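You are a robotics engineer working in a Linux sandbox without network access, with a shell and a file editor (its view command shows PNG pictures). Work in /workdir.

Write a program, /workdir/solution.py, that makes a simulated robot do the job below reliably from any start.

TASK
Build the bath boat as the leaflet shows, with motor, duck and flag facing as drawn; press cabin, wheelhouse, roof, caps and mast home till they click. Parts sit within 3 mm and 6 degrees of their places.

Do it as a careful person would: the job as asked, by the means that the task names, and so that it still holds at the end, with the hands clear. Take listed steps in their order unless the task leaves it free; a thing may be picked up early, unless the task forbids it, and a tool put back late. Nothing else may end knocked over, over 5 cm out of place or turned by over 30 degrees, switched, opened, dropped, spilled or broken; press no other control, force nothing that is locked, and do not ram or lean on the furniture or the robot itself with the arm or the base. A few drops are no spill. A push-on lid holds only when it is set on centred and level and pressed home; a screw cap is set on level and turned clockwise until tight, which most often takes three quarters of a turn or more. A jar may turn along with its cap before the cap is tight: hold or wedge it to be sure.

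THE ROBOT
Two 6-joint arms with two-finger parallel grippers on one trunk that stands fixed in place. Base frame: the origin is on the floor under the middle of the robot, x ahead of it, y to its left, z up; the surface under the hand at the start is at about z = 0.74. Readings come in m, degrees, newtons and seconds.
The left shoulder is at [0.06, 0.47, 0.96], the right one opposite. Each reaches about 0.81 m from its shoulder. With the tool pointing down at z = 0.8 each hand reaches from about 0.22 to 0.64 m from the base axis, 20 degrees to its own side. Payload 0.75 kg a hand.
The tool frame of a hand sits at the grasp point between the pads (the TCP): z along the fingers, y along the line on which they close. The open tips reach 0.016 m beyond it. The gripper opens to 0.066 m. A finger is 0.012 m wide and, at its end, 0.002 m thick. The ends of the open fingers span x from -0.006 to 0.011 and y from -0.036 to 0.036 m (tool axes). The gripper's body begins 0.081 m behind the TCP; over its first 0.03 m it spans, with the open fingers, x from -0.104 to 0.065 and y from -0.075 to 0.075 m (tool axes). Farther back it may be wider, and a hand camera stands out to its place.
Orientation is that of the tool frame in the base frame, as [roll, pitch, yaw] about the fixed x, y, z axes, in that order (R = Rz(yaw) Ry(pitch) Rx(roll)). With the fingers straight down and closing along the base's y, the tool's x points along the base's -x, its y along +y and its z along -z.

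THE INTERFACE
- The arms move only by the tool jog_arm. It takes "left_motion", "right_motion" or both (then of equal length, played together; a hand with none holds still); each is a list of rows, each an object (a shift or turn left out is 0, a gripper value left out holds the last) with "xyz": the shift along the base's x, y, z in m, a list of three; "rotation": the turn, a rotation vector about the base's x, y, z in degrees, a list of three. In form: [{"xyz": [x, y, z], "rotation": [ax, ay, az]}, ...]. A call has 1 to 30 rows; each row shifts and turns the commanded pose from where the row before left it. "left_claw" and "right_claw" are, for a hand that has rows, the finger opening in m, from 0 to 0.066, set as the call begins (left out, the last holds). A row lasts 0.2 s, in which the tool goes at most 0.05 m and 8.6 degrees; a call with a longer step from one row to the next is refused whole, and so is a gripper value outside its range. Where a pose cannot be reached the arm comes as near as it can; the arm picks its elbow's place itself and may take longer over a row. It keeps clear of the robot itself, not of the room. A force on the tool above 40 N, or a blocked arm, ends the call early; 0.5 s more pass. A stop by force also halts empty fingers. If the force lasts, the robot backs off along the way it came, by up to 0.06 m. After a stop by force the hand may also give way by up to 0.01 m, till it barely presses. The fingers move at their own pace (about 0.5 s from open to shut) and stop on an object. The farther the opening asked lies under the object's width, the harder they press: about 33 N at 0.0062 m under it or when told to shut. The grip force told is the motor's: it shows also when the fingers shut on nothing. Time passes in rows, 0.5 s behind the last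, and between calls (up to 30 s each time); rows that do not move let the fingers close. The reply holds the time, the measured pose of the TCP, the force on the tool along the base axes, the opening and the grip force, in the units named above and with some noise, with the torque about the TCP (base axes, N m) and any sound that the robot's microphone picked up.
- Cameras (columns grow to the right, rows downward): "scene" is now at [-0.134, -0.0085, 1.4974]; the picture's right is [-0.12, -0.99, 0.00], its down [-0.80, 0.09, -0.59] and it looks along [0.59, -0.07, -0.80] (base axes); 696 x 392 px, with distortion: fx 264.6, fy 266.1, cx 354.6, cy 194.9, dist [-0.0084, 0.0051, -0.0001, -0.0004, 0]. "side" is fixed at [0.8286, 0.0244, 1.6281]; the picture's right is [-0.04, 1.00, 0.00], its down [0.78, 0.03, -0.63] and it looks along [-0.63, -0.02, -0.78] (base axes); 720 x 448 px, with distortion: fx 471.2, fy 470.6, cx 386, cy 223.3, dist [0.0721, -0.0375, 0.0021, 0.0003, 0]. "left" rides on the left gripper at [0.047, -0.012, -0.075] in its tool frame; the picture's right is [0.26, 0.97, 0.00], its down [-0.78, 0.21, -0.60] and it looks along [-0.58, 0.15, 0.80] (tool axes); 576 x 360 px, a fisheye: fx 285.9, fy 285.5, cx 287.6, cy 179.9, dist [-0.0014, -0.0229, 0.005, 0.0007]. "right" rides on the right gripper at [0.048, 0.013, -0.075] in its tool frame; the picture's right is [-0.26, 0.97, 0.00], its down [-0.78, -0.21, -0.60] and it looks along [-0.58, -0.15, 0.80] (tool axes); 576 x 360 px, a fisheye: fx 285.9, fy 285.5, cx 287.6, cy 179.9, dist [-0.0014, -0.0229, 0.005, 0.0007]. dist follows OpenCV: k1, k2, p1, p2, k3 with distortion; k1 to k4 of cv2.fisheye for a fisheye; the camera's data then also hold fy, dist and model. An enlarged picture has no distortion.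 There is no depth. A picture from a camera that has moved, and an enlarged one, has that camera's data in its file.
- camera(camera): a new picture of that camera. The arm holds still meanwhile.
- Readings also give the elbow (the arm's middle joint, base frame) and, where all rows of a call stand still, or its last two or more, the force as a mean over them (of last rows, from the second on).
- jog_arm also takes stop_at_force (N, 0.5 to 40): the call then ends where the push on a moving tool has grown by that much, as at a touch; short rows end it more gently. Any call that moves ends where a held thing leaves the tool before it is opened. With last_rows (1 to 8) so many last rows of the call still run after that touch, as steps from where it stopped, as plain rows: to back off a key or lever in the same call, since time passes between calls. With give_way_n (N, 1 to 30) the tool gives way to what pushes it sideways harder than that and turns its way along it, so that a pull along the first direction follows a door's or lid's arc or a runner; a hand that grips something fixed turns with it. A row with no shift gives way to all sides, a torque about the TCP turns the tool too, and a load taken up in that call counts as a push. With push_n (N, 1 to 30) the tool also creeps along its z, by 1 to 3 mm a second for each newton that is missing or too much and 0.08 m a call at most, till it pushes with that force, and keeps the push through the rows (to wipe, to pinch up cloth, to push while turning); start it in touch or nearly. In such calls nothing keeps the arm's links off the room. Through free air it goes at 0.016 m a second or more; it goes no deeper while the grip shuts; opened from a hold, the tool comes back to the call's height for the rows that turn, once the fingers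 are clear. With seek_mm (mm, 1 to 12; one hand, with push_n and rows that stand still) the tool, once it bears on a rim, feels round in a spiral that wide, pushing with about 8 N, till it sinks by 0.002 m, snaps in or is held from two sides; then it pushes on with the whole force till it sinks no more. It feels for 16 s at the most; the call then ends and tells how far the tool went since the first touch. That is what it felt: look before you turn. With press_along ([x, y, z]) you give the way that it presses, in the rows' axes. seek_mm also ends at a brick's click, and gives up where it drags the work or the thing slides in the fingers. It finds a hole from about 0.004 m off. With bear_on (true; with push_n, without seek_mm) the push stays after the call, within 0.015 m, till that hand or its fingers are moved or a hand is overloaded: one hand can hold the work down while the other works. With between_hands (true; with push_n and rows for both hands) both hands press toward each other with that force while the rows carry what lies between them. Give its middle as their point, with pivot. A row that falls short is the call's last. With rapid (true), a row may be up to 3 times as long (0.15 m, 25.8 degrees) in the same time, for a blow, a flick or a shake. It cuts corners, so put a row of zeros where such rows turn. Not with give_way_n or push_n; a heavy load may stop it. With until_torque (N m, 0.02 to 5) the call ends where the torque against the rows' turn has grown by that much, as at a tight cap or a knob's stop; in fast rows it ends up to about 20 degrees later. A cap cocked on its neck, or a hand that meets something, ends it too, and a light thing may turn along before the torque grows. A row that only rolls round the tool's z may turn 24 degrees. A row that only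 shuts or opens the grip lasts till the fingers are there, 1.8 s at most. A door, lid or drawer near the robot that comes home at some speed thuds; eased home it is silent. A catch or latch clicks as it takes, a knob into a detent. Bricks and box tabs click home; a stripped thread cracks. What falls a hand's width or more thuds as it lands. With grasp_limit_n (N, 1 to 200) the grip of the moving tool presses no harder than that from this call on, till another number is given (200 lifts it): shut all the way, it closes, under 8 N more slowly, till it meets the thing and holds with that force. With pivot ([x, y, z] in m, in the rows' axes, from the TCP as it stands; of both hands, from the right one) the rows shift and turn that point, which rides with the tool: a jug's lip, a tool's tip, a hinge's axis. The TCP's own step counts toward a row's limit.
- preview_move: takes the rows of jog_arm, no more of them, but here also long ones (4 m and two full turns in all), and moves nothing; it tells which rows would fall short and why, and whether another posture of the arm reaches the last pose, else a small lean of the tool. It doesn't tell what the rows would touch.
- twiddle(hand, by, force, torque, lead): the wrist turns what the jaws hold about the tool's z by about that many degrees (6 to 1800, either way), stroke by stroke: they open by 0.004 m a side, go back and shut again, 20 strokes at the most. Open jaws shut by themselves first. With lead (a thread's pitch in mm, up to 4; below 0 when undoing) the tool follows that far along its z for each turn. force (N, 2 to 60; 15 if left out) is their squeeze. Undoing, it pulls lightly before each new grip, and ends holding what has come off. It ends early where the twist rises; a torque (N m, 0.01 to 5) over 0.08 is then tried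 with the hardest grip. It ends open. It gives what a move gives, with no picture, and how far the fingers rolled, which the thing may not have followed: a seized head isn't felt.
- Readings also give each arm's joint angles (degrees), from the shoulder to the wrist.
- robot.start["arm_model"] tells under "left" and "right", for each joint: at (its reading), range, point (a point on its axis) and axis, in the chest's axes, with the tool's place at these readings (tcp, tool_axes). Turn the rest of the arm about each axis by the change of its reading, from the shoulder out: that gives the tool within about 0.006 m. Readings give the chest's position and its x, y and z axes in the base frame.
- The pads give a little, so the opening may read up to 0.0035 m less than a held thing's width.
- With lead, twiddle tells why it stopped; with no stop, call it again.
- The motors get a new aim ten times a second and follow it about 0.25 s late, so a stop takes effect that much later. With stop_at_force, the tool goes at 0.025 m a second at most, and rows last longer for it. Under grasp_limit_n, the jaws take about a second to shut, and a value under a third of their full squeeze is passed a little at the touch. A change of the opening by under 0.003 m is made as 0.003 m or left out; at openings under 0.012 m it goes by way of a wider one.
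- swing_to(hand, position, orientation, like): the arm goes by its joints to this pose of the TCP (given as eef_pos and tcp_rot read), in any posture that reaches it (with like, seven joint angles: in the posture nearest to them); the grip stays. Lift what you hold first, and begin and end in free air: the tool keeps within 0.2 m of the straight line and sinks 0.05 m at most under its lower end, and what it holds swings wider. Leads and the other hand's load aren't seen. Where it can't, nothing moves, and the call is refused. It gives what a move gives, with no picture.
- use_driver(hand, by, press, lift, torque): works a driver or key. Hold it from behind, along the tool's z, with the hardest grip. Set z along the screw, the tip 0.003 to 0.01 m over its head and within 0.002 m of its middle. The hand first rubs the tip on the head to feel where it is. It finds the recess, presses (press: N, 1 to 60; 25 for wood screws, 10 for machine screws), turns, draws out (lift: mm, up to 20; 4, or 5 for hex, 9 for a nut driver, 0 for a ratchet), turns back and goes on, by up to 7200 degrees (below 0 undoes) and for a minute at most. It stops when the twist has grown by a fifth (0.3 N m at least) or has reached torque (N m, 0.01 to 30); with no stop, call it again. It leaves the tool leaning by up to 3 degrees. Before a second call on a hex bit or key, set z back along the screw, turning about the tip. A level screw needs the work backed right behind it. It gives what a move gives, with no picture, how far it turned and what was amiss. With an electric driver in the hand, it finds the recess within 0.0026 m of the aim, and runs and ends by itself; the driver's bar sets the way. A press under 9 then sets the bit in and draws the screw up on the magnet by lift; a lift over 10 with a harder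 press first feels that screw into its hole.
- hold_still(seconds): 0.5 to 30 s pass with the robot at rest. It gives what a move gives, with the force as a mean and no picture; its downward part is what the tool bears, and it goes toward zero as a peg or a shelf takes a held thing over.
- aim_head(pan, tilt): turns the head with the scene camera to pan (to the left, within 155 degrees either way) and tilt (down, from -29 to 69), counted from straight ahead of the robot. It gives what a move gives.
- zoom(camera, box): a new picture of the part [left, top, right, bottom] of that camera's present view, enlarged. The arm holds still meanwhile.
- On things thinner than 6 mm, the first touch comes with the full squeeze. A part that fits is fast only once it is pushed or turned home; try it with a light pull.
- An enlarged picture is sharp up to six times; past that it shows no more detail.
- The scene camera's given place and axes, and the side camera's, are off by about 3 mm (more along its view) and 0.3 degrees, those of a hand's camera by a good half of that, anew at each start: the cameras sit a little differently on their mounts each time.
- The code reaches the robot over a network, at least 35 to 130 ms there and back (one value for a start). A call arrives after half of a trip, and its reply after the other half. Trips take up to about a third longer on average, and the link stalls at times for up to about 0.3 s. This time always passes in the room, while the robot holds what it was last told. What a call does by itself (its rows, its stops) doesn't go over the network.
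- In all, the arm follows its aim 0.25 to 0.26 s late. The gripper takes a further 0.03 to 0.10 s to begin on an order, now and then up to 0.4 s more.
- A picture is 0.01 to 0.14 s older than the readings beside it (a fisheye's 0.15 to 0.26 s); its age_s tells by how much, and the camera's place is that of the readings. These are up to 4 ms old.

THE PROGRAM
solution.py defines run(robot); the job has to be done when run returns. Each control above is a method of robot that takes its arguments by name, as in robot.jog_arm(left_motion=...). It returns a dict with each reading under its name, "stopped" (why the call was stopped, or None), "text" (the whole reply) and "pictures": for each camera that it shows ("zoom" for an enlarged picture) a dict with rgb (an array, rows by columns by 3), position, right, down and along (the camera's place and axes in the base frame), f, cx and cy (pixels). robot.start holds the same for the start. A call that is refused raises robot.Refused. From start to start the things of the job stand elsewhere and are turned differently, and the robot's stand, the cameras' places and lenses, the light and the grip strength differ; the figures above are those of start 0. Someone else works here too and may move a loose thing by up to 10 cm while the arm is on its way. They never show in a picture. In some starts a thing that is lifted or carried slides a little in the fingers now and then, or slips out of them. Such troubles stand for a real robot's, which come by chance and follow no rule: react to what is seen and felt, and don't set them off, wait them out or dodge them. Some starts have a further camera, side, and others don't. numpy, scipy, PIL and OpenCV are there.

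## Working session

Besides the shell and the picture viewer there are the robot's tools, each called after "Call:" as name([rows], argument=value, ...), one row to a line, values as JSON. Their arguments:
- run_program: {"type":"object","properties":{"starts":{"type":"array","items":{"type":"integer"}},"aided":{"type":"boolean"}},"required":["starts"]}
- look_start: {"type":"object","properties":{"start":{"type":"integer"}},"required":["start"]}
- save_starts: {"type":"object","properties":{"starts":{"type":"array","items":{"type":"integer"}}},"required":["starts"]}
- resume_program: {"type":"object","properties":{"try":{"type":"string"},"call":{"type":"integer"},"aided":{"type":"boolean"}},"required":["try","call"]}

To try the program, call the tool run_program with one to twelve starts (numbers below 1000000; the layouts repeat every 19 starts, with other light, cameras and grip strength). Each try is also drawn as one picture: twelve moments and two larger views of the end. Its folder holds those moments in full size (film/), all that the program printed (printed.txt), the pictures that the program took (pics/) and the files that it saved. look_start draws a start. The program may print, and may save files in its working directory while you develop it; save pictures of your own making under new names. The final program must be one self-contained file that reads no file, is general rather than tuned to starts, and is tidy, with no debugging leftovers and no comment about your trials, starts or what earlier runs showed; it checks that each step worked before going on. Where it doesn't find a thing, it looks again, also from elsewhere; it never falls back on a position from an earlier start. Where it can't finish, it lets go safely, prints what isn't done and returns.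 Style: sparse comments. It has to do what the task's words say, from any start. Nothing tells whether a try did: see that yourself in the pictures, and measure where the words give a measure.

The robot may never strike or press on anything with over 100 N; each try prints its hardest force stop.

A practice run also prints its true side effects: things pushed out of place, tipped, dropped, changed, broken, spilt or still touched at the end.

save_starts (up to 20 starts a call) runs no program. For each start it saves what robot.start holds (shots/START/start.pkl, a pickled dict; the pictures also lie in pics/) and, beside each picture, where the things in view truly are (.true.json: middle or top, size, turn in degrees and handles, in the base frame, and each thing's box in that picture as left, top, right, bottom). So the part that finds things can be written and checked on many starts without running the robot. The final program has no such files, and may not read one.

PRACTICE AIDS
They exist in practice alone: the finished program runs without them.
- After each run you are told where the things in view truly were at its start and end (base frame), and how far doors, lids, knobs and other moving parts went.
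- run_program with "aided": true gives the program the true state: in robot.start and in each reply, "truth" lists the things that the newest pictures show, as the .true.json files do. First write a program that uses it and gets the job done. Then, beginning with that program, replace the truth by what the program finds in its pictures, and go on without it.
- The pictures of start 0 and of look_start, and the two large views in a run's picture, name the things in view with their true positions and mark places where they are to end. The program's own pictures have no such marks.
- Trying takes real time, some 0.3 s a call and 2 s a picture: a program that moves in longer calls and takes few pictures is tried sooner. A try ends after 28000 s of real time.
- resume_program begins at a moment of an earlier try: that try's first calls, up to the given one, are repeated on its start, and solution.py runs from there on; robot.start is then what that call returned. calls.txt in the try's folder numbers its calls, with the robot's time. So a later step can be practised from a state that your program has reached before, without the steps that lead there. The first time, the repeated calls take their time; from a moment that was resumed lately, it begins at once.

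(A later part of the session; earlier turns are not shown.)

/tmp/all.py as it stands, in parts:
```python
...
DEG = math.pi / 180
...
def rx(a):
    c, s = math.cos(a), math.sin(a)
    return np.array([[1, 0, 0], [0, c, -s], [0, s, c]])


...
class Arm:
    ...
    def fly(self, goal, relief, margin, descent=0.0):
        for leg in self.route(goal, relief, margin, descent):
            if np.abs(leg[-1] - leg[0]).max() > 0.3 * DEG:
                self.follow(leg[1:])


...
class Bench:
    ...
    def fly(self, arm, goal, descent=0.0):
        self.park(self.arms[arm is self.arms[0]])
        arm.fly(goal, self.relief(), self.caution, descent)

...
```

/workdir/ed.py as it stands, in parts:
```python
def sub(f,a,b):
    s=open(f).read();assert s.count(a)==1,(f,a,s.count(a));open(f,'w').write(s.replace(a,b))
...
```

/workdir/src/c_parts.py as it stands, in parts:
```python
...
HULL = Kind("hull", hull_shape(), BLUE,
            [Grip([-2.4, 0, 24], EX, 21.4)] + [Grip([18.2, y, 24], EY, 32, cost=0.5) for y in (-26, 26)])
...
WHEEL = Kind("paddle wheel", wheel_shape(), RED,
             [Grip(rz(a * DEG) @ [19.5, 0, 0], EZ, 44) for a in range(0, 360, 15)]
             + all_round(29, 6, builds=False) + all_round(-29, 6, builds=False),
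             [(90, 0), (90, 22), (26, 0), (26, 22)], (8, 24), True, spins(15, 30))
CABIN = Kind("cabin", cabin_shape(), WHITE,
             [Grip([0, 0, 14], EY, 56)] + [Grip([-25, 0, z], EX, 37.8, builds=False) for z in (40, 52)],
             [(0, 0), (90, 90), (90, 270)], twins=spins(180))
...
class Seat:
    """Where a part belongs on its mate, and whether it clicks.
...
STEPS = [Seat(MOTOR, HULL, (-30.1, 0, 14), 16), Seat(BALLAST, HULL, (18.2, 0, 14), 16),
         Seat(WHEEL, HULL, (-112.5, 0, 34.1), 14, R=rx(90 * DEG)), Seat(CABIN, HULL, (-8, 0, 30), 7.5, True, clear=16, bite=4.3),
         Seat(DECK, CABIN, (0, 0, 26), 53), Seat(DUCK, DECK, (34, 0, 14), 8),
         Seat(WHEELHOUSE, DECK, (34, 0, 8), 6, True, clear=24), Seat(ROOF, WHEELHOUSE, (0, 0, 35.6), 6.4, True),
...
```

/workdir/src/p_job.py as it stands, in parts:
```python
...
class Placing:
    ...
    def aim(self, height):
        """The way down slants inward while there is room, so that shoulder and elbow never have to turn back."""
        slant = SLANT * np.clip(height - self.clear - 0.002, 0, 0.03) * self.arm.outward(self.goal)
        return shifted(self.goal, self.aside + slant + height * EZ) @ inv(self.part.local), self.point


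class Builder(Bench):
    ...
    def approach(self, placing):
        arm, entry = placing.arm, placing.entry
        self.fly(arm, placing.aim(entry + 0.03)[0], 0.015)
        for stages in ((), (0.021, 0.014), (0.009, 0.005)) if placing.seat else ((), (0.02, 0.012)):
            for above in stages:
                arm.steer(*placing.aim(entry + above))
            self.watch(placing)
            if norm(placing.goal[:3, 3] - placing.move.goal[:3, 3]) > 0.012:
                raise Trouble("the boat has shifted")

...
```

```bash
cd /workdir && python3 - <<'E'
from ed import sub
sub('src/c_parts.py','''         Seat(WHEEL, HULL, (-112.5, 0, 34.1), 14, R=rx(90 * DEG)), Seat(CABIN, HULL, (-8, 0, 30), 7.5, True, clear=16, bite=4.3),
''','''         Seat(WHEEL, HULL, (-112.5, 0, 34.1), 14, R=rx(90 * DEG), clear=38),
         Seat(CABIN, HULL, (-8, 0, 30), 7.5, True, clear=16, bite=4.3),
''')
sub('src/p_job.py','''self.fly(arm, placing.aim(entry + 0.03)[0], 0.015)''','''self.fly(arm, placing.aim(max(entry + 0.03, placing.clear + 0.012))[0], 0.015)''')
E
grep -n "clear\b" src/*.py | head -20; cat exp/all.py; cat hooks.py; ./mk.sh exp/all.py; cp -r src src_v8
```

```text
src/c_parts.py:261:    Heights above that: entry, where it first touches; caught, where it is surely in; clear, where it has room."""
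src/c_parts.py:263:    def __init__(self, kind, mate, place, entry, clicks=False, R=None, clear=0, bite=2.8):
src/c_parts.py:265:        self.entry, self.caught, self.clear = entry * MM, (entry - bite) * MM, max(entry, clear) * MM
src/c_parts.py:269:         Seat(WHEEL, HULL, (-112.5, 0, 34.1), 14, R=rx(90 * DEG), clear=38),
src/c_parts.py:270:         Seat(CABIN, HULL, (-8, 0, 30), 7.5, True, clear=16, bite=4.3),
src/c_parts.py:272:         Seat(WHEELHOUSE, DECK, (34, 0, 8), 6, True, clear=24), Seat(ROOF, WHEELHOUSE, (0, 0, 35.6), 6.4, True),
src/m_plan.py:75:    """All the ways to pinch a kind of part in which the hand stays clear of it: tool poses in the part's frame."""
src/m_plan.py:88:        ok = np.array([self.clear(kind, *row) for row in zip(T, width, play)])
src/m_plan.py:99:    def clear(kind, T, width, play):
src/o_eyes.py:46:            view.cache.clear()
src/o_eyes.py:157:            view.cache.clear()
src/o_eyes.py:371:        overview.cache.clear()
src/p_job.py:15:        self.entry, self.clear = (seat.entry, seat.clear) if seat else (0.0, 0.0)
src/p_job.py:43:        slant = SLANT * np.clip(height - self.clear - 0.002, 0, 0.03) * self.arm.outward(self.goal)
src/p_job.py:99:            return np.isinf(room).sum() + sum(not Grasps.clear(part.kind, inv(part.T) @ P, move.width, play) for P in poses)
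src/p_job.py:104:        """The pose raised until the hand, opened so wide, is clear of all things."""
src/p_job.py:212:        self.fly(arm, placing.aim(max(entry + 0.03, placing.clear + 0.012))[0], 0.015)
src/p_job.py:356:        clear = self.over(arm, arm.tool.T, self.relief(), WIDE, 0.0)
src/p_job.py:357:        if clear[2, 3] > arm.tool.T[2, 3] + 0.006:
src/p_job.py:358:            arm.steer(clear, pace=0.015, slack=(1, 1.5, 1.5))
def build(self):
    self.survey(); self.caution = 0; self.berth()
    for seat in STEPS:
        try: self.install(seat)
        except Trouble as t:
            print("FAILED", t)
            if self.hold or seat.kind in (CABIN, DECK): raise
Builder.build=build


# ---- dev hooks
import pickle, time, traceback, os
from PIL import Image
np.set_printoptions(precision=2, suppress=True, linewidth=220)
LOG = open("log.txt", "w")
STATE = dict(n=0, calls=0, fits=[], reply=None)
def log(*a): print(f"[{STATE['calls']}]", *a, file=LOG, flush=True)
class Proxy:
    def __init__(s, robot): s._r = robot; s.start = robot.start; s.Refused = robot.Refused
    def __getattr__(s, name):
        f = getattr(s._r, name)
        def call(**k):
            STATE['calls'] += 1
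            r = f(**k); STATE['reply'] = r
            if name == 'jog_arm':
                known = ('time_s', 'left_', 'right_', 'chest', 'head pan', 'left joints', 'right joints')
                extra = [l for l in r['text'].split('\n') if not l.startswith(known)]
                if extra or r['stopped']: log('   TEXT', r['stopped'], extra)
            return r
        return call
def wrap_method(cls, name, after=None, before=None):
    old = getattr(cls, name)
    def new(self, *a, **k):
        if before: before(self, *a, **k)
        r = old(self, *a, **k)
        if after: after(self, r, *a, **k)
        return r
    setattr(cls, name, new)
def mmdeg(d): return np.round(d[:3] / MM, 1).tolist(), np.round(d[3:] / DEG, 1).tolist()
def after_follow(s, r, path, pace=0.04, touching=False):
    e = gap(s.kin.forward(path[-1]), s.kin.forward(s.tool.q))
    log(f"  {s.name[0]} go p{np.round(s.tool.T[:3, 3], 4).tolist()} off", *mmdeg(e), 'F', np.round(s.force).astype(int).tolist(), f'w{s.width * 1000:.1f}',
        'T' * touching, 'q', np.round(s.tool.q / DEG).astype(int).tolist() if pace > .02 else ''.join('-0+'[int(round(t)) + 1] for t in s.taken))
wrap_method(Arm, 'follow', after_follow)
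SENDS = []
def before_send(s, orders, **k): STATE['pre'] = (s.order, s.tool.q, s.sag, time.process_time())
def after_send(s, r, orders, **k): SENDS.append(dict(arm=s.name, call=STATE['calls'], pre=STATE['pre'], orders=np.array(orders), q=s.tool.q, force=s.force, t=STATE['reply']['time_s'], held=s.held and s.held.name, opts=k, want=STATE.pop('want', None)))
wrap_method(Arm, 'send', after_send, before_send)
wrap_method(Arm, 'follow', None, lambda s, path, pace=0.04, touching=False: STATE.update(want=(path[-1], touching, pace)))
wrap_method(Arm, 'grip', lambda s, r, w: log(f"  {s.name[0]} grip {w * 1000:.1f} -> {s.width * 1000:.1f} F", np.round(s.force).astype(int).tolist(), STATE['reply'][s.name + '_finger_force']))
def after_track(s, fit, view, camera, group, hiding, beat=0):
    if fit is None: return
    name = getattr(group[0], 'name', 'fingers')
    STATE['fits'].append((name, fit, view.project(fit.outline.P)[0] if False else fit.outline.locate(fit.drawing.view)[1] * view.f / fit.drawing.view.f, group))
    log(f"    fit {name:12} {'ok ' if fit.taken else 'BAD'} e{fit.edges:.2f} p{fit.paint:.1f} n{fit.length} m{fit.change @ fit.prior @ fit.change:.0f}", *mmdeg(fit.change))
wrap_method(Bench, 'track', after_track)
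def before_look(s, arm, *focus):
    STATE['fits'] = []; STATE['n'] += 1; log(f"  LOOK {STATE['n']} {arm.name[0]}", [t.name for t in focus])
    STATE['t0'] = time.process_time()
TRUE = {'hull': 'toy boat hull', 'motor': 'clockwork motor', 'ballast': 'ballast weight', 'paddle wheel': 'paddle wheel', 'cabin': 'boat cabin', 'deck': 'upper deck', 'duck': 'duck captain', 'wheelhouse': 'wheelhouse', 'roof': 'wheelhouse roof', 'funnel': 'boat funnel', 'cap': 'funnel cap', 'life ring': 'toy life ring', 'mast': 'flag mast'}
def after_look(s, seen, arm, *focus):
    view = s.view; view.T = arm.camera.T
    im = np.ascontiguousarray(view.rgb).copy()
    im = cv2.resize(im, None, fx=1.5, fy=1.5, interpolation=cv2.INTER_CUBIC)
    taken = {id(g[0]): f.taken for _, f, _, g in STATE['fits']}
    items = [t for t in s.things if t.known and t is not s.arms[arm is s.arms[0]].held] + arm.fingers
    for t in items:
        if visible_share(view, [t.body], []) == 0: continue
        o = Drawing(view, [t.body] + in_line(view, t.body, [u.body for u in items if u is not t]), 1, 200).outline(120)
        col = {True: (0, 255, 0), False: (255, 0, 0), None: (0, 255, 255)}[taken.get(id(t))]
        for p in (view.project(o.P)[0] + .5) * 1.5 - .5:
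            cv2.circle(im, (int(p[0] * 16), int(p[1] * 16)), 10, col, -1, cv2.LINE_AA, 4)
    cv2.putText(im, f"{STATE['n']} {arm.name} call {STATE['calls']}", (3, 16), 0, 0.6, (255, 255, 0), 2)
    Image.fromarray(im).save(f"look{STATE['n']:03d}.jpg", quality=88)
    pickle.dump(dict(T=view.T, f=view.f, centre=view.centre, arm=arm.name, width=arm.width, tool=arm.tool.T, q=arm.tool.q, call=STATE['calls'],
                     jpg=cv2.imencode('.png', view.rgb)[1], truth=STATE['reply'].get('truth'), held=arm.held and s.things.index(arm.held),
                     things=[(t.name, t.T, t.known, t.built) for t in s.things]), open(f"look{STATE['n']:03d}.pkl", 'wb'))
    tr = STATE['reply'].get('truth') or []
    for t in set(focus) & set(seen):
        c = [u for u in tr if u['name'] == TRUE[t.name]]
        H = t.relative_to(arm.tool); sd = np.sqrt(np.diag(H @ s.belief.P @ H.T))
        u = min(c, key=lambda u: norm(u['centre'] - t.middle)) if c else None
        log(f"    = {t.name} at", np.round(t.middle, 4).tolist(), f"yaw {heading(t.T) / DEG:.1f} tilt {angle(t.T[:3, 2], EZ) / DEG:.1f} sd", *mmdeg(sd),
            *(['true', u['centre'], u['yaw'], u['tilt']] if u else []))
    if s.caution: log('    offsets', arm.tool.offsets / DEG, 'cam', *mmdeg(gap(arm.mount, arm.camera.local)), f"cpu {time.process_time() - STATE['t0']:.1f}")
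wrap_method(Bench, 'look', after_look, before_look)
wrap_method(Bench, 'search', lambda s, r, view, t, *a: log('  search', t.name, t.known, np.round(t.middle, 3).tolist(), f"tilt {angle(t.T[:3, 2], EZ) / DEG:.0f}"))
wrap_method(Bench, 'weigh', lambda s, r, view, t, *a: log('  weigh', t.name, t.known, np.round(t.middle, 3).tolist(), f"tilt {angle(t.T[:3, 2], EZ) / DEG:.0f}"), lambda s, view, t, *a: log('  before', t.name, t.known, np.round(t.middle, 3).tolist()))
wrap_method(Bench, 'find_again', lambda s, r, view, arm, t, first: log('    find_again', t.name, bool(r and r.taken)))
wrap_method(Bench, 'lose', None, lambda s, t: log('LOSE', t.name))
wrap_method(Bench, 'turn_to', None, lambda s, v, a, t, T: log('    turn_to', t.name, *mmdeg(gap(t.T, T))))
def after_overview(s, view, *a): Image.fromarray(view.rgb).save(f"over{STATE['calls']:04d}.jpg", quality=85)
wrap_method(Bench, 'overview', after_overview)
_trouble = Trouble.__init__
def trouble_init(s, *a): log('TROUBLE', *a); _trouble(s, *a)
Trouble.__init__ = trouble_init
def after_plan(s, m, part, seat):
    if not m: return log('NOPLAN', part.name)
    log(f"PLAN {part.name} {m.arm.name} final {m.final} cost {m.cost:.1f} lean {angle((part.T @ m.grasp)[:3, 2], -EZ) / DEG:.0f}->{angle((m.goal @ m.grasp)[:3, 2], -EZ) / DEG:.0f} w{m.width * 1000:.0f} goal", np.round(m.goal[:3, 3], 3).tolist(), 'hold' * bool(s.hold), f't {STATE["reply"]["time_s"] if "time_s" in STATE["reply"] else 0}')
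if 'Builder' in globals():
    wrap_method(Builder, 'next_move', after_plan)
    wrap_method(Builder, 'pick', None, lambda s, p, m: log('PICK', p.name))
    wrap_method(Builder, 'insert', lambda s, r, p, *a: log('PUT done, snapped', p.snapped), lambda s, p, m, seat: log('PUT', p.name))
    wrap_method(Builder, 'set_down', None, lambda s, p, m: log('SETDOWN', p.name))
    wrap_method(Builder, 'tow', lambda s, r, rel: log('TOW done', r), lambda s, rel: log('TOW', np.round(s.hull.middle, 3).tolist()))
    wrap_method(Builder, 'berth', lambda s, r: log('BERTH done', np.round(s.hull.middle, 3).tolist()), lambda s: log('BERTH'))
    wrap_method(Builder, 'let_go', None, lambda s: log('LETGO'))
    wrap_method(Builder, 'dragged', None, lambda s, pl: log('  DRAG', np.round(pl.offset / MM, 1).tolist()))
    wrap_method(Builder, 'sits', lambda s, r, p, seat: log('SITS', p.name, r, *mmdeg(s.misfit(p, seat))))
    wrap_method(Builder, 'install', lambda s, r, seat: STATE.setdefault('done', []).append(seat.kind.name))
    wrap_method(Placing, '__init__', lambda s, r, *a: STATE.update(placing=s))
    wrap_method(Builder, 'release', None, lambda s, pl: (log(f'  RELEASE at {pl.height * 1000:.1f}'), STATE.update(placing=None)))
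    def hh(s): return f"h {STATE['placing'].height * 1000:.1f}" if STATE.get('placing') and s.held else ''
    def lateral(s): return mmdeg(np.r_[STATE['placing'].offset, s.miss(*STATE['placing'].aim(0), s.tool.q)[0][3:]])
    def after_steer(s, r, goal, point=np.zeros(3), *a, **k):
        if r: log('      miss', *mmdeg(s.miss(goal, point, s.tool.q)[0]), hh(s))
    wrap_method(Arm, 'steer', after_steer)
    wrap_method(Arm, 'press', lambda s, r, f: log(f'  press {f}', np.round(s.force, 1).tolist(), hh(s), lateral(s), f'w{s.width * 1000:.1f}', 'CLICK' * s.clicked))
    wrap_method(Arm, 'shake', lambda s, r, p, f: log(f'  shake {f}', np.round(s.force).tolist(), hh(s), lateral(s), 'CLICK' * s.clicked))
    wrap_method(Builder, 'engage', lambda s, r, pl: log('  ENGAGED aside', pl.aside / MM), lambda s, pl: log(f'  ENGAGE entry {pl.entry * 1000:.1f}'))
    # checkpoints
    import io
    def singletons():
        d = {}
        for n, v in globals().items():
            if isinstance(v, (Kind, Shape, type)) : d[n] = v
            if isinstance(v, Kind): d[n + '.shape'] = v.shape
        for i, v in enumerate(BOARDS): d[f'B{i}'] = v; d[f'B{i}.shape'] = v.shape
        return d
    def save_state(s, name):
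        ids = {id(v): n for n, v in singletons().items()}; ids[id(s.robot)] = 'robot'
        class P(pickle.Pickler):
            def persistent_id(self, o): return ids.get(id(o))
        view, s.view = getattr(s, 'view', None), None
        with open(name, 'wb') as f: P(f).dump((s, STATE['calls'], STATE['n'], STATE.get('step')))
        s.view = view
    def load_state(name, robot):
        d = singletons(); d['robot'] = robot
        class U(pickle.Unpickler):
            def persistent_load(self, n): return d[n]
        s, STATE['calls'], STATE['n'], STATE['step'] = U(open(name, 'rb')).load()
        return s
    def before_install(s, seat):
        STATE['step'] = STEPS.index(seat); log(f"STEP {STATE['step']} {seat.kind.name} call {STATE['calls']}")
        try: save_state(s, f"ck{STATE['step']:02d}.pkl")
        except Exception as e: log('no checkpoint', repr(e))
    wrap_method(Builder, 'install', None, before_install)
    def after_held(s, r, arm, part, mate=None):
        if arm.held and STATE.get('placing'): log('    in hand', *mmdeg(gap(inv(s.hold.grasp), arm.held.local)), 'offset', np.round(STATE['placing'].offset / MM, 1).tolist(), f"tilt {STATE['placing'].tilt / DEG:.1f}")
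    wrap_method(Builder, 'inspect', after_held)
for extra in globals().get('MORE_HOOKS', []): extra()
_run = run
def run(robot):
    t0 = time.time()
    try: _run(Proxy(robot))
    except Exception: log(traceback.format_exc()); print(traceback.format_exc()[-700:])
    pickle.dump(SENDS, open('sends.pkl', 'wb'))
    print(f"done {len(STATE.get('done', []))} calls {STATE['calls']} looks {STATE['n']} real {time.time() - t0:.0f}s cpu {time.process_time():.0f}s")
```

Call:
run_program(starts=[67,68,69,70,71,72,73,74,75,76,77,78])

```text
start 67: the program ran to its end; ended at 1545 s after 886 calls; force stops 0; side effects: none; picture: runs/034_start67/film.png
truly, at the start (base frame, m): toy boat hull middle [0.464, 0.044, 0.763], turned 115.0 degrees; ballast weight middle [0.471, 0.48, 0.751], turned 4.0 degrees; clockwork motor middle [0.527, 0.336, 0.764], turned -66.0 degrees; paddle wheel middle [0.51, 0.248, 0.775], turned 101.0 degrees; upper deck middle [0.316, 0.364, 0.759], turned -88.0 degrees; duck captain middle [0.447, 0.237, 0.761], turned 141.0 degrees; boat funnel middle [0.347, -0.325, 0.766], turned -1.0 degrees; boat funnel middle [0.515, -0.432, 0.751], turned -179.0 degrees; toy life ring middle [0.444, -0.152, 0.751], turned -177.0 degrees; boat cabin middle [0.389, 0.442, 0.776], turned -105.0 degrees; wheelhouse middle [0.362, 0.239, 0.765], turned 93.0 degrees; wheelhouse roof middle [0.43, -0.408, 0.755], turned 43.0 degrees; funnel cap middle [0.384, -0.232, 0.754], turned 117.0 degrees; funnel cap middle [0.526, -0.279, 0.754], turned -128.0 degrees; flag mast middle [0.404, -0.335, 0.754], turned 17.0 degrees; boat parts board middle [0.412, 0.321, 0.747], turned -88.0 degrees
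truly, at the end (base frame, m): toy boat hull middle [0.333, -0.007, 0.763], turned -90.0 degrees; ballast weight middle [0.334, -0.025, 0.769], turned -100.0 degrees; clockwork motor middle [0.333, 0.023, 0.77], turned -90.0 degrees; paddle wheel middle [0.333, 0.105, 0.774], turned 90.0 degrees; upper deck middle [0.333, 0.0, 0.807], turned -89.0 degrees; duck captain middle [0.335, -0.035, 0.823], turned -88.0 degrees; boat funnel middle [0.333, 0.01, 0.822], turned -12.0 degrees; boat funnel middle [0.333, 0.041, 0.822], turned -59.0 degrees; toy life ring middle [0.334, -0.098, 0.775], turned -44.0 degrees; boat cabin middle [0.333, 0.0, 0.809], turned -90.0 degrees; wheelhouse middle [0.334, -0.034, 0.825], turned 91.0 degrees; wheelhouse roof middle [0.334, -0.034, 0.848], turned -178.0 degrees; funnel cap middle [0.333, 0.04, 0.847], turned 82.0 degrees; funnel cap middle [0.333, 0.01, 0.847], turned -59.0 degrees; flag mast middle [0.334, -0.087, 0.816], turned -89.0 degrees; boat parts board middle [0.412, 0.321, 0.747], turned -88.0 degrees
done 14 calls 886 looks 138 real 1868s cpu 110s

start 68: the program ran to its end; ended at 1296 s after 765 calls; force stops 0; side effects: none; picture: runs/034_start68/film.png
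truly, at the start (base frame, m): toy boat hull middle [0.409, -0.047, 0.763], turned 171.0 degrees; ballast weight middle [0.406, 0.185, 0.763], turned -13.0 degrees; clockwork motor middle [0.457, 0.12, 0.764], turned 43.0 degrees; paddle wheel middle [0.507, 0.4, 0.766], turned -145.0 degrees; upper deck middle [0.285, 0.27, 0.759], turned -90.0 degrees; duck captain middle [0.454, 0.21, 0.761], turned -93.0 degrees; boat funnel middle [0.522, -0.522, 0.755], turned -104.0 degrees; boat funnel middle [0.446, -0.442, 0.766], turned 17.0 degrees; toy life ring middle [0.327, -0.515, 0.752], turned -123.0 degrees; boat cabin middle [0.375, 0.27, 0.787], turned -90.0 degrees; wheelhouse middle [0.531, 0.197, 0.762], turned 1.0 degrees; wheelhouse roof middle [0.375, -0.289, 0.755], turned -60.0 degrees; funnel cap middle [0.332, -0.415, 0.754], turned 30.0 degrees; funnel cap middle [0.296, -0.362, 0.754], turned -49.0 degrees; flag mast middle [0.43, -0.315, 0.754], turned 148.0 degrees; boat parts board middle [0.38, 0.225, 0.747], turned -90.0 degrees
truly, at the end (base frame, m): toy boat hull middle [0.277, -0.036, 0.763], turned -91.0 degrees; ballast weight middle [0.277, -0.054, 0.769], turned -137.0 degrees; clockwork motor middle [0.278, -0.006, 0.77], turned -91.0 degrees; paddle wheel middle [0.28, 0.076, 0.774], turned 89.0 degrees; upper deck middle [0.276, -0.029, 0.807], turned -93.0 degrees; duck captain middle [0.275, -0.064, 0.824], turned -92.0 degrees; boat funnel middle [0.278, -0.019, 0.822], turned -127.0 degrees; boat funnel middle [0.278, 0.011, 0.822], turned 43.0 degrees; toy life ring middle [0.275, -0.126, 0.775], turned 105.0 degrees; boat cabin middle [0.277, -0.028, 0.81], turned -91.0 degrees; wheelhouse middle [0.274, -0.063, 0.825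], turned 87.0 degrees; wheelhouse roof middle [0.274, -0.063, 0.848], turned -93.0 degrees; funnel cap middle [0.278, -0.018, 0.847], turned 79.0 degrees; funnel cap middle [0.278, 0.012, 0.847], turned 81.0 degrees; flag mast middle [0.275, -0.117, 0.816], turned -90.0 degrees; boat trim board middle [0.379, -0.391, 0.752], turned -96.0 degrees
done 14 calls 765 looks 120 real 1575s cpu 88s

start 69: the program ran to its end; ended at 1211 s after 730 calls; force stops 0; side effects: none; picture: runs/034_start69/film.png
truly, at the start (base frame, m): toy boat hull middle [0.466, 0.024, 0.763], turned 101.0 degrees; ballast weight middle [0.321, 0.279, 0.763], turned -6.0 degrees; clockwork motor middle [0.462, 0.199, 0.76], turned 90.0 degrees; paddle wheel middle [0.443, 0.409, 0.775], turned -91.0 degrees; upper deck middle [0.272, 0.386, 0.759], turned -91.0 degrees; duck captain middle [0.282, 0.286, 0.761], turned -121.0 degrees; boat funnel middle [0.5, -0.295, 0.766], turned -31.0 degrees; boat funnel middle [0.413, -0.358, 0.766], turned -86.0 degrees; toy life ring middle [0.285, -0.301, 0.753], turned -92.0 degrees; boat cabin middle [0.362, 0.384, 0.787], turned -91.0 degrees; wheelhouse middle [0.305, 0.203, 0.762], turned -102.0 degrees; wheelhouse roof middle [0.362, -0.282, 0.755], turned -70.0 degrees; funnel cap middle [0.282, -0.217, 0.754], turned -72.0 degrees; funnel cap middle [0.346, -0.404, 0.754], turned 176.0 degrees; flag mast middle [0.471, -0.165, 0.751], turned -146.0 degrees; boat parts board middle [0.366, 0.339, 0.747], turned -91.0 degrees
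truly, at the end (base frame, m): toy boat hull middle [0.299, -0.003, 0.763], turned -75.0 degrees; ballast weight middle [0.304, -0.021, 0.769], turned -71.0 degrees; clockwork motor middle [0.292, 0.026, 0.77], turned -75.0 degrees; paddle wheel middle [0.271, 0.105, 0.774], turned -75.0 degrees; upper deck middle [0.297, 0.004, 0.807], turned -75.0 degrees; duck captain middle [0.306, -0.03, 0.824], turned -74.0 degrees; boat funnel middle [0.287, 0.043, 0.822], turned 161.0 degrees; boat funnel middle [0.295, 0.014, 0.822], turned -30.0 degrees; toy life ring middle [0.323, -0.089, 0.775], turned -14.0 degrees; boat cabin middle [0.297, 0.004, 0.81], turned -75.0 degrees; wheelhouse middle [0.305, -0.029, 0.825], turned -165.0 degrees; wheelhouse roof middle [0.305, -0.029, 0.848], turned 105.0 degrees; funnel cap middle [0.286, 0.043, 0.847], turned -116.0 degrees; funnel cap middle [0.294, 0.014, 0.847], turned -122.0 degrees; flag mast middle [0.32, -0.081, 0.816], turned -75.0 degrees; boat parts board middle [0.366, 0.339, 0.747], turned -91.0 degrees
done 14 calls 730 looks 116 real 1476s cpu 69s

start 70: the program ran to its end; ended at 1474 s after 890 calls; force stops 0; side effects: none; picture: runs/034_start70/film.png
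truly, at the start (base frame, m): toy boat hull middle [0.34, -0.08, 0.763], turned -104.0 degrees; ballast weight middle [0.347, 0.135, 0.763], turned 150.0 degrees; clockwork motor middle [0.428, 0.073, 0.752], turned -48.0 degrees; paddle wheel middle [0.394, 0.3, 0.775], turned -91.0 degrees; upper deck middle [0.224, 0.277, 0.759], turned -91.0 degrees; duck captain middle [0.435, 0.151, 0.761], turned -36.0 degrees; boat funnel middle [0.444, -0.391, 0.766], turned -75.0 degrees; boat funnel middle [0.231, -0.484, 0.766], turned 9.0 degrees; toy life ring middle [0.373, -0.413, 0.753], turned 36.0 degrees; boat cabin middle [0.314, 0.275, 0.787], turned -91.0 degrees; wheelhouse middle [0.411, 0.206, 0.765], turned 41.0 degrees; wheelhouse roof middle [0.329, -0.279, 0.755], turned 129.0 degrees; funnel cap middle [0.32, -0.346, 0.754], turned -96.0 degrees; funnel cap middle [0.32, -0.47, 0.754], turned 104.0 degrees; flag mast middle [0.43, -0.321, 0.752], turned 110.0 degrees; boat parts board middle [0.318, 0.23, 0.747], turned -91.0 degrees
truly, at the end (base frame, m): toy boat hull middle [0.282, -0.037, 0.763], turned -89.0 degrees; ballast weight middle [0.282, -0.055, 0.769], turned 116.0 degrees; clockwork motor middle [0.281, -0.007, 0.77], turned -89.0 degrees; paddle wheel middle [0.281, 0.075, 0.774], turned -89.0 degrees; upper deck middle [0.282, -0.029, 0.807], turned -88.0 degrees; duck captain middle [0.283, -0.064, 0.824], turned -89.0 degrees; boat funnel middle [0.281, 0.011, 0.822], turned -81.0 degrees; boat funnel middle [0.281, -0.019, 0.822], turned 98.0 degrees; toy life ring middle [0.282, -0.128, 0.775], turned 101.0 degrees; boat cabin middle [0.281, -0.03, 0.81], turned -89.0 degrees; wheelhouse middle [0.283, -0.063, 0.825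], turned -178.0 degrees; wheelhouse roof middle [0.283, -0.063, 0.848], turned -178.0 degrees; funnel cap middle [0.281, 0.01, 0.847], turned -87.0 degrees; funnel cap middle [0.281, -0.02, 0.847], turned 171.0 degrees; flag mast middle [0.283, -0.118, 0.816], turned -89.0 degrees; boat trim board middle [0.321, -0.388, 0.752], turned -93.0 degrees
done 14 calls 890 looks 144 real 1789s cpu 92s

start 71: the program ran to its end; ended at 1416 s after 784 calls; force stops 0; side effects: none; picture: runs/034_start71/film.png
truly, at the start (base frame, m): toy boat hull middle [0.407, -0.09, 0.763], turned 78.0 degrees; ballast weight middle [0.436, 0.375, 0.751], turned 2.0 degrees; clockwork motor middle [0.467, 0.266, 0.763], turned -89.0 degrees; paddle wheel middle [0.391, 0.115, 0.775], turned -2.0 degrees; upper deck middle [0.228, 0.257, 0.759], turned -89.0 degrees; duck captain middle [0.281, 0.157, 0.761], turned 89.0 degrees; boat funnel middle [0.352, -0.263, 0.766], turned 60.0 degrees; boat funnel middle [0.449, -0.497, 0.766], turned 45.0 degrees; toy life ring middle [0.328, -0.512, 0.752], turned 28.0 degrees; boat cabin middle [0.318, 0.259, 0.787], turned -89.0 degrees; wheelhouse middle [0.325, 0.093, 0.765], turned -57.0 degrees; wheelhouse roof middle [0.264, -0.322, 0.755], turned -67.0 degrees; funnel cap middle [0.377, -0.308, 0.754], turned -172.0 degrees; funnel cap middle [0.405, -0.261, 0.754], turned 6.0 degrees; flag mast middle [0.457, -0.354, 0.751], turned 164.0 degrees; boat trim board middle [0.33, -0.385, 0.752], turned -90.0 degrees
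truly, at the end (base frame, m): toy boat hull middle [0.333, -0.02, 0.763], turned -15.0 degrees; ballast weight middle [0.351, -0.024, 0.769], turned -155.0 degrees; clockwork motor middle [0.305, -0.012, 0.77], turned -15.0 degrees; paddle wheel middle [0.226, 0.009, 0.774], turned -15.0 degrees; upper deck middle [0.326, -0.017, 0.807], turned -13.0 degrees; duck captain middle [0.361, -0.025, 0.824], turned -22.0 degrees; boat funnel middle [0.287, -0.007, 0.822], turned 60.0 degrees; boat funnel middle [0.316, -0.015, 0.822], turned 155.0 degrees; toy life ring middle [0.42, -0.043, 0.775], turned -59.0 degrees; boat cabin middle [0.326, -0.018, 0.81], turned -15.0 degrees; wheelhouse middle [0.359, -0.025, 0.825], turned 167.0 degrees; wheelhouse roof middle [0.359, -0.025, 0.848], turned 166.0 degrees; funnel cap middle [0.316, -0.015, 0.847], turned 154.0 degrees; funnel cap middle [0.287, -0.008, 0.847], turned 20.0 degrees; flag mast middle [0.411, -0.04, 0.816], turned -15.0 degrees; boat trim board middle [0.33, -0.385, 0.752], turned -90.0 degrees
done 14 calls 784 looks 126 real 1742s cpu 106s

start 72: the program ran to its end; ended at 1568 s after 912 calls; force stops 0; side effects: none; picture: runs/034_start72/film.png
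truly, at the start (base frame, m): toy boat hull middle [0.339, 0.019, 0.763], turned 158.0 degrees; ballast weight middle [0.377, 0.249, 0.763], turned -20.0 degrees; clockwork motor middle [0.482, 0.231, 0.752], turned -137.0 degrees; paddle wheel middle [0.402, 0.439, 0.775], turned -93.0 degrees; upper deck middle [0.231, 0.423, 0.759], turned -93.0 degrees; duck captain middle [0.477, 0.335, 0.749], turned -57.0 degrees; boat funnel middle [0.491, -0.22, 0.751], turned 105.0 degrees; boat funnel middle [0.352, -0.13, 0.766], turned 127.0 degrees; toy life ring middle [0.39, -0.204, 0.753], turned 127.0 degrees; boat cabin middle [0.321, 0.418, 0.787], turned -93.0 degrees; wheelhouse middle [0.269, 0.259, 0.765], turned -156.0 degrees; wheelhouse roof middle [0.265, -0.327, 0.755], turned 93.0 degrees; funnel cap middle [0.341, -0.359, 0.751], turned 66.0 degrees; funnel cap middle [0.308, -0.176, 0.754], turned -70.0 degrees; flag mast middle [0.237, -0.158, 0.754], turned -2.0 degrees; boat parts board middle [0.323, 0.372, 0.747], turned -93.0 degrees
truly, at the end (base frame, m): toy boat hull middle [0.33, -0.004, 0.763], turned -30.0 degrees; ballast weight middle [0.346, -0.013, 0.769], turned 85.0 degrees; clockwork motor middle [0.304, 0.011, 0.77], turned -30.0 degrees; paddle wheel middle [0.233, 0.053, 0.774], turned 150.0 degrees; upper deck middle [0.323, -0.001, 0.807], turned -31.0 degrees; duck captain middle [0.353, -0.019, 0.824], turned -30.0 degrees; boat funnel middle [0.315, 0.005, 0.822], turned 10.0 degrees; boat funnel middle [0.288, 0.019, 0.822], turned -127.0 degrees; toy life ring middle [0.408, -0.048, 0.775], turned 151.0 degrees; boat cabin middle [0.323, -0.001, 0.81], turned -30.0 degrees; wheelhouse middle [0.352, -0.018, 0.825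], turned -30.0 degrees; wheelhouse roof middle [0.352, -0.018, 0.848], turned -119.0 degrees; funnel cap middle [0.314, 0.004, 0.847], turned -56.0 degrees; funnel cap middle [0.288, 0.019, 0.847], turned 69.0 degrees; flag mast middle [0.4, -0.044, 0.816], turned -29.0 degrees; boat parts board middle [0.323, 0.373, 0.747], turned -93.0 degrees
done 14 calls 912 looks 147 real 1837s cpu 104s

start 73: the program ran to its end; ended at 504 s after 311 calls; force stops 0; side effects: none; picture: runs/034_start73/film.png
truly, at the start (base frame, m): toy boat hull middle [0.426, -0.117, 0.763], turned 74.0 degrees; ballast weight middle [0.385, 0.046, 0.763], turned 77.0 degrees; clockwork motor middle [0.283, 0.045, 0.764], turned -92.0 degrees; paddle wheel middle [0.417, 0.238, 0.775], turned 105.0 degrees; upper deck middle [0.296, 0.241, 0.759], turned 179.0 degrees; duck captain middle [0.296, 0.307, 0.753], turned -105.0 degrees; boat funnel middle [0.346, -0.486, 0.766], turned -122.0 degrees; boat funnel middle [0.228, -0.425, 0.766], turned -108.0 degrees; toy life ring middle [0.406, -0.46, 0.753], turned -42.0 degrees; boat cabin middle [0.31, 0.132, 0.776], turned -81.0 degrees; wheelhouse middle [0.414, 0.163, 0.765], turned 69.0 degrees; wheelhouse roof middle [0.283, -0.392, 0.755], turned -26.0 degrees; funnel cap middle [0.46, -0.513, 0.752], turned -81.0 degrees; funnel cap middle [0.316, -0.532, 0.754], turned 128.0 degrees; flag mast middle [0.392, -0.385, 0.754], turned -83.0 degrees; boat parts board middle [0.307, 0.163, 0.747], turned -91.0 degrees
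truly, at the end (base frame, m): toy boat hull middle [0.318, -0.033, 0.763], turned 0.0 degrees; ballast weight middle [0.337, -0.033, 0.769], turned -135.0 degrees; clockwork motor middle [0.289, -0.033, 0.77], turned 0.0 degrees; paddle wheel middle [0.206, -0.032, 0.774], turned 180.0 degrees; upper deck middle [0.296, 0.241, 0.759], turned 179.0 degrees; duck captain middle [0.296, 0.307, 0.753], turned -105.0 degrees; boat funnel middle [0.346, -0.486, 0.766], turned -122.0 degrees; boat funnel middle [0.228, -0.425, 0.766], turned -108.0 degrees; toy life ring middle [0.406, -0.46, 0.753], turned -42.0 degrees; boat cabin middle [0.31, 0.132, 0.776], turned -81.0 degrees; wheelhouse middle [0.414, 0.163, 0.765], turned 78.0 degrees; wheelhouse roof middle [0.283, -0.392, 0.755], turned -26.0 degrees; funnel cap middle [0.46, -0.513, 0.752], turned -81.0 degrees; funnel cap middle [0.316, -0.532, 0.754], turned 128.0 degrees; flag mast middle [0.392, -0.385, 0.754], turned -83.0 degrees; boat trim board middle [0.315, -0.446, 0.752], turned -86.0 degrees
FAILED the cabin is not in place (the fingers missed the cabin)
The boat is not finished: the cabin is not in place (the fingers missed the cabin). Not fitted: deck, cabin, roof, cap, cap, life ring, duck, mast, wheelhouse, funnel, funnel.
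done 3 calls 311 looks 44 real 641s cpu 67s

start 74: the program ran to its end; ended at 1630 s after 956 calls; force stops 1, the hardest at 49 N; side effects: none; picture: runs/034_start74/film.png
truly, at the start (base frame, m): toy boat hull middle [0.457, 0.022, 0.763], turned 1.0 degrees; ballast weight middle [0.586, 0.272, 0.751], turned 90.0 degrees; clockwork motor middle [0.444, 0.256, 0.764], turned 144.0 degrees; paddle wheel middle [0.505, 0.396, 0.775], turned -90.0 degrees; upper deck middle [0.335, 0.37, 0.759], turned -90.0 degrees; duck captain middle [0.488, 0.444, 0.761], turned 163.0 degrees; boat funnel middle [0.54, -0.128, 0.751], turned -2.0 degrees; boat funnel middle [0.516, -0.448, 0.751], turned 174.0 degrees; toy life ring middle [0.392, -0.401, 0.753], turned 47.0 degrees; boat cabin middle [0.425, 0.37, 0.787], turned -90.0 degrees; wheelhouse middle [0.372, 0.251, 0.765], turned 65.0 degrees; wheelhouse roof middle [0.376, -0.182, 0.755], turned 58.0 degrees; funnel cap middle [0.375, -0.337, 0.754], turned -164.0 degrees; funnel cap middle [0.525, -0.209, 0.754], turned 128.0 degrees; flag mast middle [0.356, -0.276, 0.754], turned 27.0 degrees; boat parts board middle [0.43, 0.325, 0.747], turned -90.0 degrees
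truly, at the end (base frame, m): toy boat hull middle [0.347, -0.002, 0.763], turned -89.0 degrees; ballast weight middle [0.347, -0.021, 0.769], turned 66.0 degrees; clockwork motor middle [0.347, 0.028, 0.77], turned -89.0 degrees; paddle wheel middle [0.346, 0.11, 0.774], turned -89.0 degrees; upper deck middle [0.345, 0.005, 0.807], turned -91.0 degrees; duck captain middle [0.345, -0.029, 0.823], turned -89.0 degrees; boat funnel middle [0.346, 0.045, 0.822], turned 30.0 degrees; boat funnel middle [0.346, 0.016, 0.822], turned -89.0 degrees; toy life ring middle [0.347, -0.092, 0.775], turned 137.0 degrees; boat cabin middle [0.346, 0.005, 0.809], turned -89.0 degrees; wheelhouse middle [0.345, -0.029, 0.825], turned 89.0 degrees; wheelhouse roof middle [0.345, -0.029, 0.848], turned -1.0 degrees; funnel cap middle [0.346, 0.015, 0.847], turned -122.0 degrees; funnel cap middle [0.346, 0.045, 0.847], turned 171.0 degrees; flag mast middle [0.347, -0.083, 0.816], turned -88.0 degrees; boat parts board middle [0.43, 0.325, 0.747], turned -90.0 degrees
done 14 calls 956 looks 146 real 2013s cpu 185s

start 75: the program ran to its end; ended at 1377 s after 809 calls; force stops 0; side effects: none; picture: runs/034_start75/film.png
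truly, at the start (base frame, m): toy boat hull middle [0.426, -0.05, 0.763], turned -124.0 degrees; ballast weight middle [0.37, 0.183, 0.763], turned 87.0 degrees; clockwork motor middle [0.424, 0.293, 0.764], turned 22.0 degrees; paddle wheel middle [0.367, 0.39, 0.775], turned 13.0 degrees; upper deck middle [0.228, 0.367, 0.759], turned -97.0 degrees; duck captain middle [0.474, 0.336, 0.75], turned -85.0 degrees; boat funnel middle [0.316, -0.248, 0.766], turned -91.0 degrees; boat funnel middle [0.421, -0.45, 0.766], turned 8.0 degrees; toy life ring middle [0.269, -0.373, 0.753], turned 100.0 degrees; boat cabin middle [0.292, 0.227, 0.776], turned 21.0 degrees; wheelhouse middle [0.467, 0.138, 0.757], turned 122.0 degrees; wheelhouse roof middle [0.312, -0.464, 0.753], turned -168.0 degrees; funnel cap middle [0.351, -0.29, 0.754], turned 51.0 degrees; funnel cap middle [0.351, -0.36, 0.754], turned -56.0 degrees; flag mast middle [0.239, -0.224, 0.754], turned 25.0 degrees; boat parts board middle [0.317, 0.311, 0.747], turned -97.0 degrees
truly, at the end (base frame, m): toy boat hull middle [0.278, -0.019, 0.763], turned -89.0 degrees; ballast weight middle [0.278, -0.037, 0.769], turned 25.0 degrees; clockwork motor middle [0.277, 0.011, 0.77], turned -89.0 degrees; paddle wheel middle [0.277, 0.093, 0.774], turned -89.0 degrees; upper deck middle [0.277, -0.012, 0.807], turned -90.0 degrees; duck captain middle [0.277, -0.046, 0.823], turned -90.0 degrees; boat funnel middle [0.277, 0.028, 0.822], turned -31.0 degrees; boat funnel middle [0.278, -0.002, 0.822], turned 174.0 degrees; toy life ring middle [0.279, -0.109, 0.775], turned -180.0 degrees; boat cabin middle [0.278, -0.011, 0.81], turned -89.0 degrees; wheelhouse middle [0.277, -0.046, 0.825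], turned 90.0 degrees; wheelhouse roof middle [0.277, -0.046, 0.848], turned -90.0 degrees; funnel cap middle [0.277, 0.029, 0.847], turned -179.0 degrees; funnel cap middle [0.278, -0.001, 0.847], turned -16.0 degrees; flag mast middle [0.28, -0.1, 0.816], turned -88.0 degrees; boat trim board middle [0.319, -0.331, 0.752], turned -90.0 degrees
done 14 calls 809 looks 133 real 1688s cpu 84s

start 76: the program ran to its end; ended at 1570 s after 914 calls; force stops 0; side effects: none; picture: runs/034_start76/film.png
truly, at the start (base frame, m): toy boat hull middle [0.431, -0.016, 0.763], turned 97.0 degrees; ballast weight middle [0.375, 0.171, 0.763], turned -109.0 degrees; clockwork motor middle [0.302, 0.204, 0.764], turned -26.0 degrees; paddle wheel middle [0.444, 0.457, 0.772], turned 146.0 degrees; upper deck middle [0.228, 0.321, 0.759], turned -91.0 degrees; duck captain middle [0.43, 0.297, 0.761], turned 144.0 degrees; boat funnel middle [0.369, -0.294, 0.766], turned -28.0 degrees; boat funnel middle [0.406, -0.494, 0.751], turned 168.0 degrees; toy life ring middle [0.248, -0.459, 0.753], turned 162.0 degrees; boat cabin middle [0.311, 0.308, 0.776], turned -81.0 degrees; wheelhouse middle [0.428, 0.199, 0.765], turned -44.0 degrees; wheelhouse roof middle [0.273, -0.228, 0.755], turned 166.0 degrees; funnel cap middle [0.417, -0.202, 0.751], turned -83.0 degrees; funnel cap middle [0.464, -0.303, 0.754], turned 78.0 degrees; flag mast middle [0.361, -0.385, 0.754], turned 106.0 degrees; boat parts board middle [0.322, 0.273, 0.747], turned -91.0 degrees
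truly, at the end (base frame, m): toy boat hull middle [0.28, -0.021, 0.763], turned -93.0 degrees; ballast weight middle [0.279, -0.039, 0.769], turned -72.0 degrees; clockwork motor middle [0.282, 0.009, 0.77], turned -93.0 degrees; paddle wheel middle [0.287, 0.091, 0.774], turned 87.0 degrees; upper deck middle [0.28, -0.013, 0.807], turned -92.0 degrees; duck captain middle [0.279, -0.048, 0.823], turned -92.0 degrees; boat funnel middle [0.282, 0.027, 0.822], turned -30.0 degrees; boat funnel middle [0.281, -0.003, 0.822], turned -135.0 degrees; toy life ring middle [0.275, -0.111, 0.775], turned -76.0 degrees; boat cabin middle [0.28, -0.013, 0.809], turned -93.0 degrees; wheelhouse middle [0.279, -0.047, 0.825], turned 88.0 degrees; wheelhouse roof middle [0.279, -0.047, 0.848], turned 178.0 degrees; funnel cap middle [0.282, 0.027, 0.847], turned -49.0 degrees; funnel cap middle [0.28, -0.003, 0.847], turned 119.0 degrees; flag mast middle [0.275, -0.101, 0.816], turned -93.0 degrees; boat trim board middle [0.33, -0.335, 0.752], turned -90.0 degrees
done 14 calls 914 looks 143 real 2014s cpu 107s

start 77: the program ran to its end; ended at 1436 s after 859 calls; force stops 0; side effects: none; picture: runs/034_start77/film.png
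truly, at the start (base frame, m): toy boat hull middle [0.501, -0.048, 0.763], turned 120.0 degrees; ballast weight middle [0.445, 0.139, 0.751], turned 173.0 degrees; clockwork motor middle [0.562, 0.182, 0.752], turned 64.0 degrees; paddle wheel middle [0.53, 0.287, 0.775], turned 56.0 degrees; upper deck middle [0.329, 0.348, 0.759], turned -97.0 degrees; duck captain middle [0.451, 0.22, 0.761], turned 68.0 degrees; boat funnel middle [0.423, -0.225, 0.766], turned -108.0 degrees; boat funnel middle [0.531, -0.359, 0.766], turned 65.0 degrees; toy life ring middle [0.357, -0.217, 0.75], turned -98.0 degrees; boat cabin middle [0.418, 0.338, 0.787], turned -97.0 degrees; wheelhouse middle [0.334, 0.179, 0.765], turned -86.0 degrees; wheelhouse roof middle [0.448, -0.451, 0.755], turned -137.0 degrees; funnel cap middle [0.508, -0.304, 0.754], turned 3.0 degrees; funnel cap middle [0.565, -0.416, 0.752], turned 109.0 degrees; flag mast middle [0.46, -0.339, 0.754], turned 117.0 degrees; boat parts board middle [0.418, 0.293, 0.747], turned -97.0 degrees
truly, at the end (base frame, m): toy boat hull middle [0.326, -0.011, 0.763], turned -89.0 degrees; ballast weight middle [0.326, -0.03, 0.769], turned -165.0 degrees; clockwork motor middle [0.325, 0.018, 0.77], turned -89.0 degrees; paddle wheel middle [0.324, 0.1, 0.774], turned -89.0 degrees; upper deck middle [0.325, -0.004, 0.807], turned -89.0 degrees; duck captain middle [0.326, -0.039, 0.824], turned -89.0 degrees; boat funnel middle [0.324, 0.035, 0.822], turned -90.0 degrees; boat funnel middle [0.326, 0.006, 0.822], turned -154.0 degrees; toy life ring middle [0.328, -0.102, 0.775], turned 77.0 degrees; boat cabin middle [0.325, -0.004, 0.81], turned -89.0 degrees; wheelhouse middle [0.326, -0.038, 0.825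], turned 92.0 degrees; wheelhouse roof middle [0.326, -0.038, 0.848], turned 2.0 degrees; funnel cap middle [0.324, 0.036, 0.847], turned 37.0 degrees; funnel cap middle [0.325, 0.006, 0.847], turned -137.0 degrees; flag mast middle [0.327, -0.092, 0.816], turned -88.0 degrees; boat trim board middle [0.418, -0.347, 0.752], turned -86.0 degrees
done 14 calls 859 looks 135 real 1734s cpu 104s

start 78: the program ran to its end; ended at 1659 s after 973 calls; force stops 0; side effects: none; picture: runs/034_start78/film.png
truly, at the start (base frame, m): toy boat hull middle [0.435, -0.126, 0.763], turned 162.0 degrees; ballast weight middle [0.464, 0.109, 0.763], turned -50.0 degrees; clockwork motor middle [0.5, 0.354, 0.761], turned 138.0 degrees; paddle wheel middle [0.362, 0.223, 0.775], turned -175.0 degrees; upper deck middle [0.265, 0.265, 0.759], turned -87.0 degrees; duck captain middle [0.414, 0.236, 0.761], turned 103.0 degrees; boat funnel middle [0.47, -0.484, 0.766], turned 63.0 degrees; boat funnel middle [0.441, -0.347, 0.766], turned 78.0 degrees; toy life ring middle [0.313, -0.368, 0.753], turned -164.0 degrees; boat cabin middle [0.341, 0.354, 0.776], turned -93.0 degrees; wheelhouse middle [0.343, 0.134, 0.765], turned 25.0 degrees; wheelhouse roof middle [0.321, -0.305, 0.755], turned -72.0 degrees; funnel cap middle [0.341, -0.451, 0.754], turned -139.0 degrees; funnel cap middle [0.406, -0.401, 0.754], turned 112.0 degrees; flag mast middle [0.413, -0.484, 0.751], turned -24.0 degrees; boat trim board middle [0.364, -0.381, 0.752], turned -93.0 degrees
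truly, at the end (base frame, m): toy boat hull middle [0.349, 0.001, 0.763], turned -154.0 degrees; ballast weight middle [0.333, -0.007, 0.769], turned 27.0 degrees; clockwork motor middle [0.375, 0.014, 0.77], turned -154.0 degrees; paddle wheel middle [0.449, 0.05, 0.774], turned 26.0 degrees; upper deck middle [0.355, 0.005, 0.807], turned -156.0 degrees; duck captain middle [0.324, -0.009, 0.824], turned -159.0 degrees; boat funnel middle [0.364, 0.008, 0.822], turned 116.0 degrees; boat funnel middle [0.391, 0.021, 0.822], turned 152.0 degrees; toy life ring middle [0.268, -0.039, 0.775], turned -138.0 degrees; boat cabin middle [0.356, 0.004, 0.81], turned -154.0 degrees; wheelhouse middle [0.324, -0.009, 0.825], turned -66.0 degrees; wheelhouse roof middle [0.324, -0.009, 0.848], turned -156.0 degrees; funnel cap middle [0.365, 0.008, 0.847], turned 43.0 degrees; funnel cap middle [0.392, 0.022, 0.847], turned -124.0 degrees; flag mast middle [0.277, -0.035, 0.816], turned -154.0 degrees; boat trim board middle [0.364, -0.381, 0.752], turned -93.0 degrees
done 14 calls 973 looks 154 real 2073s cpu 91s
```

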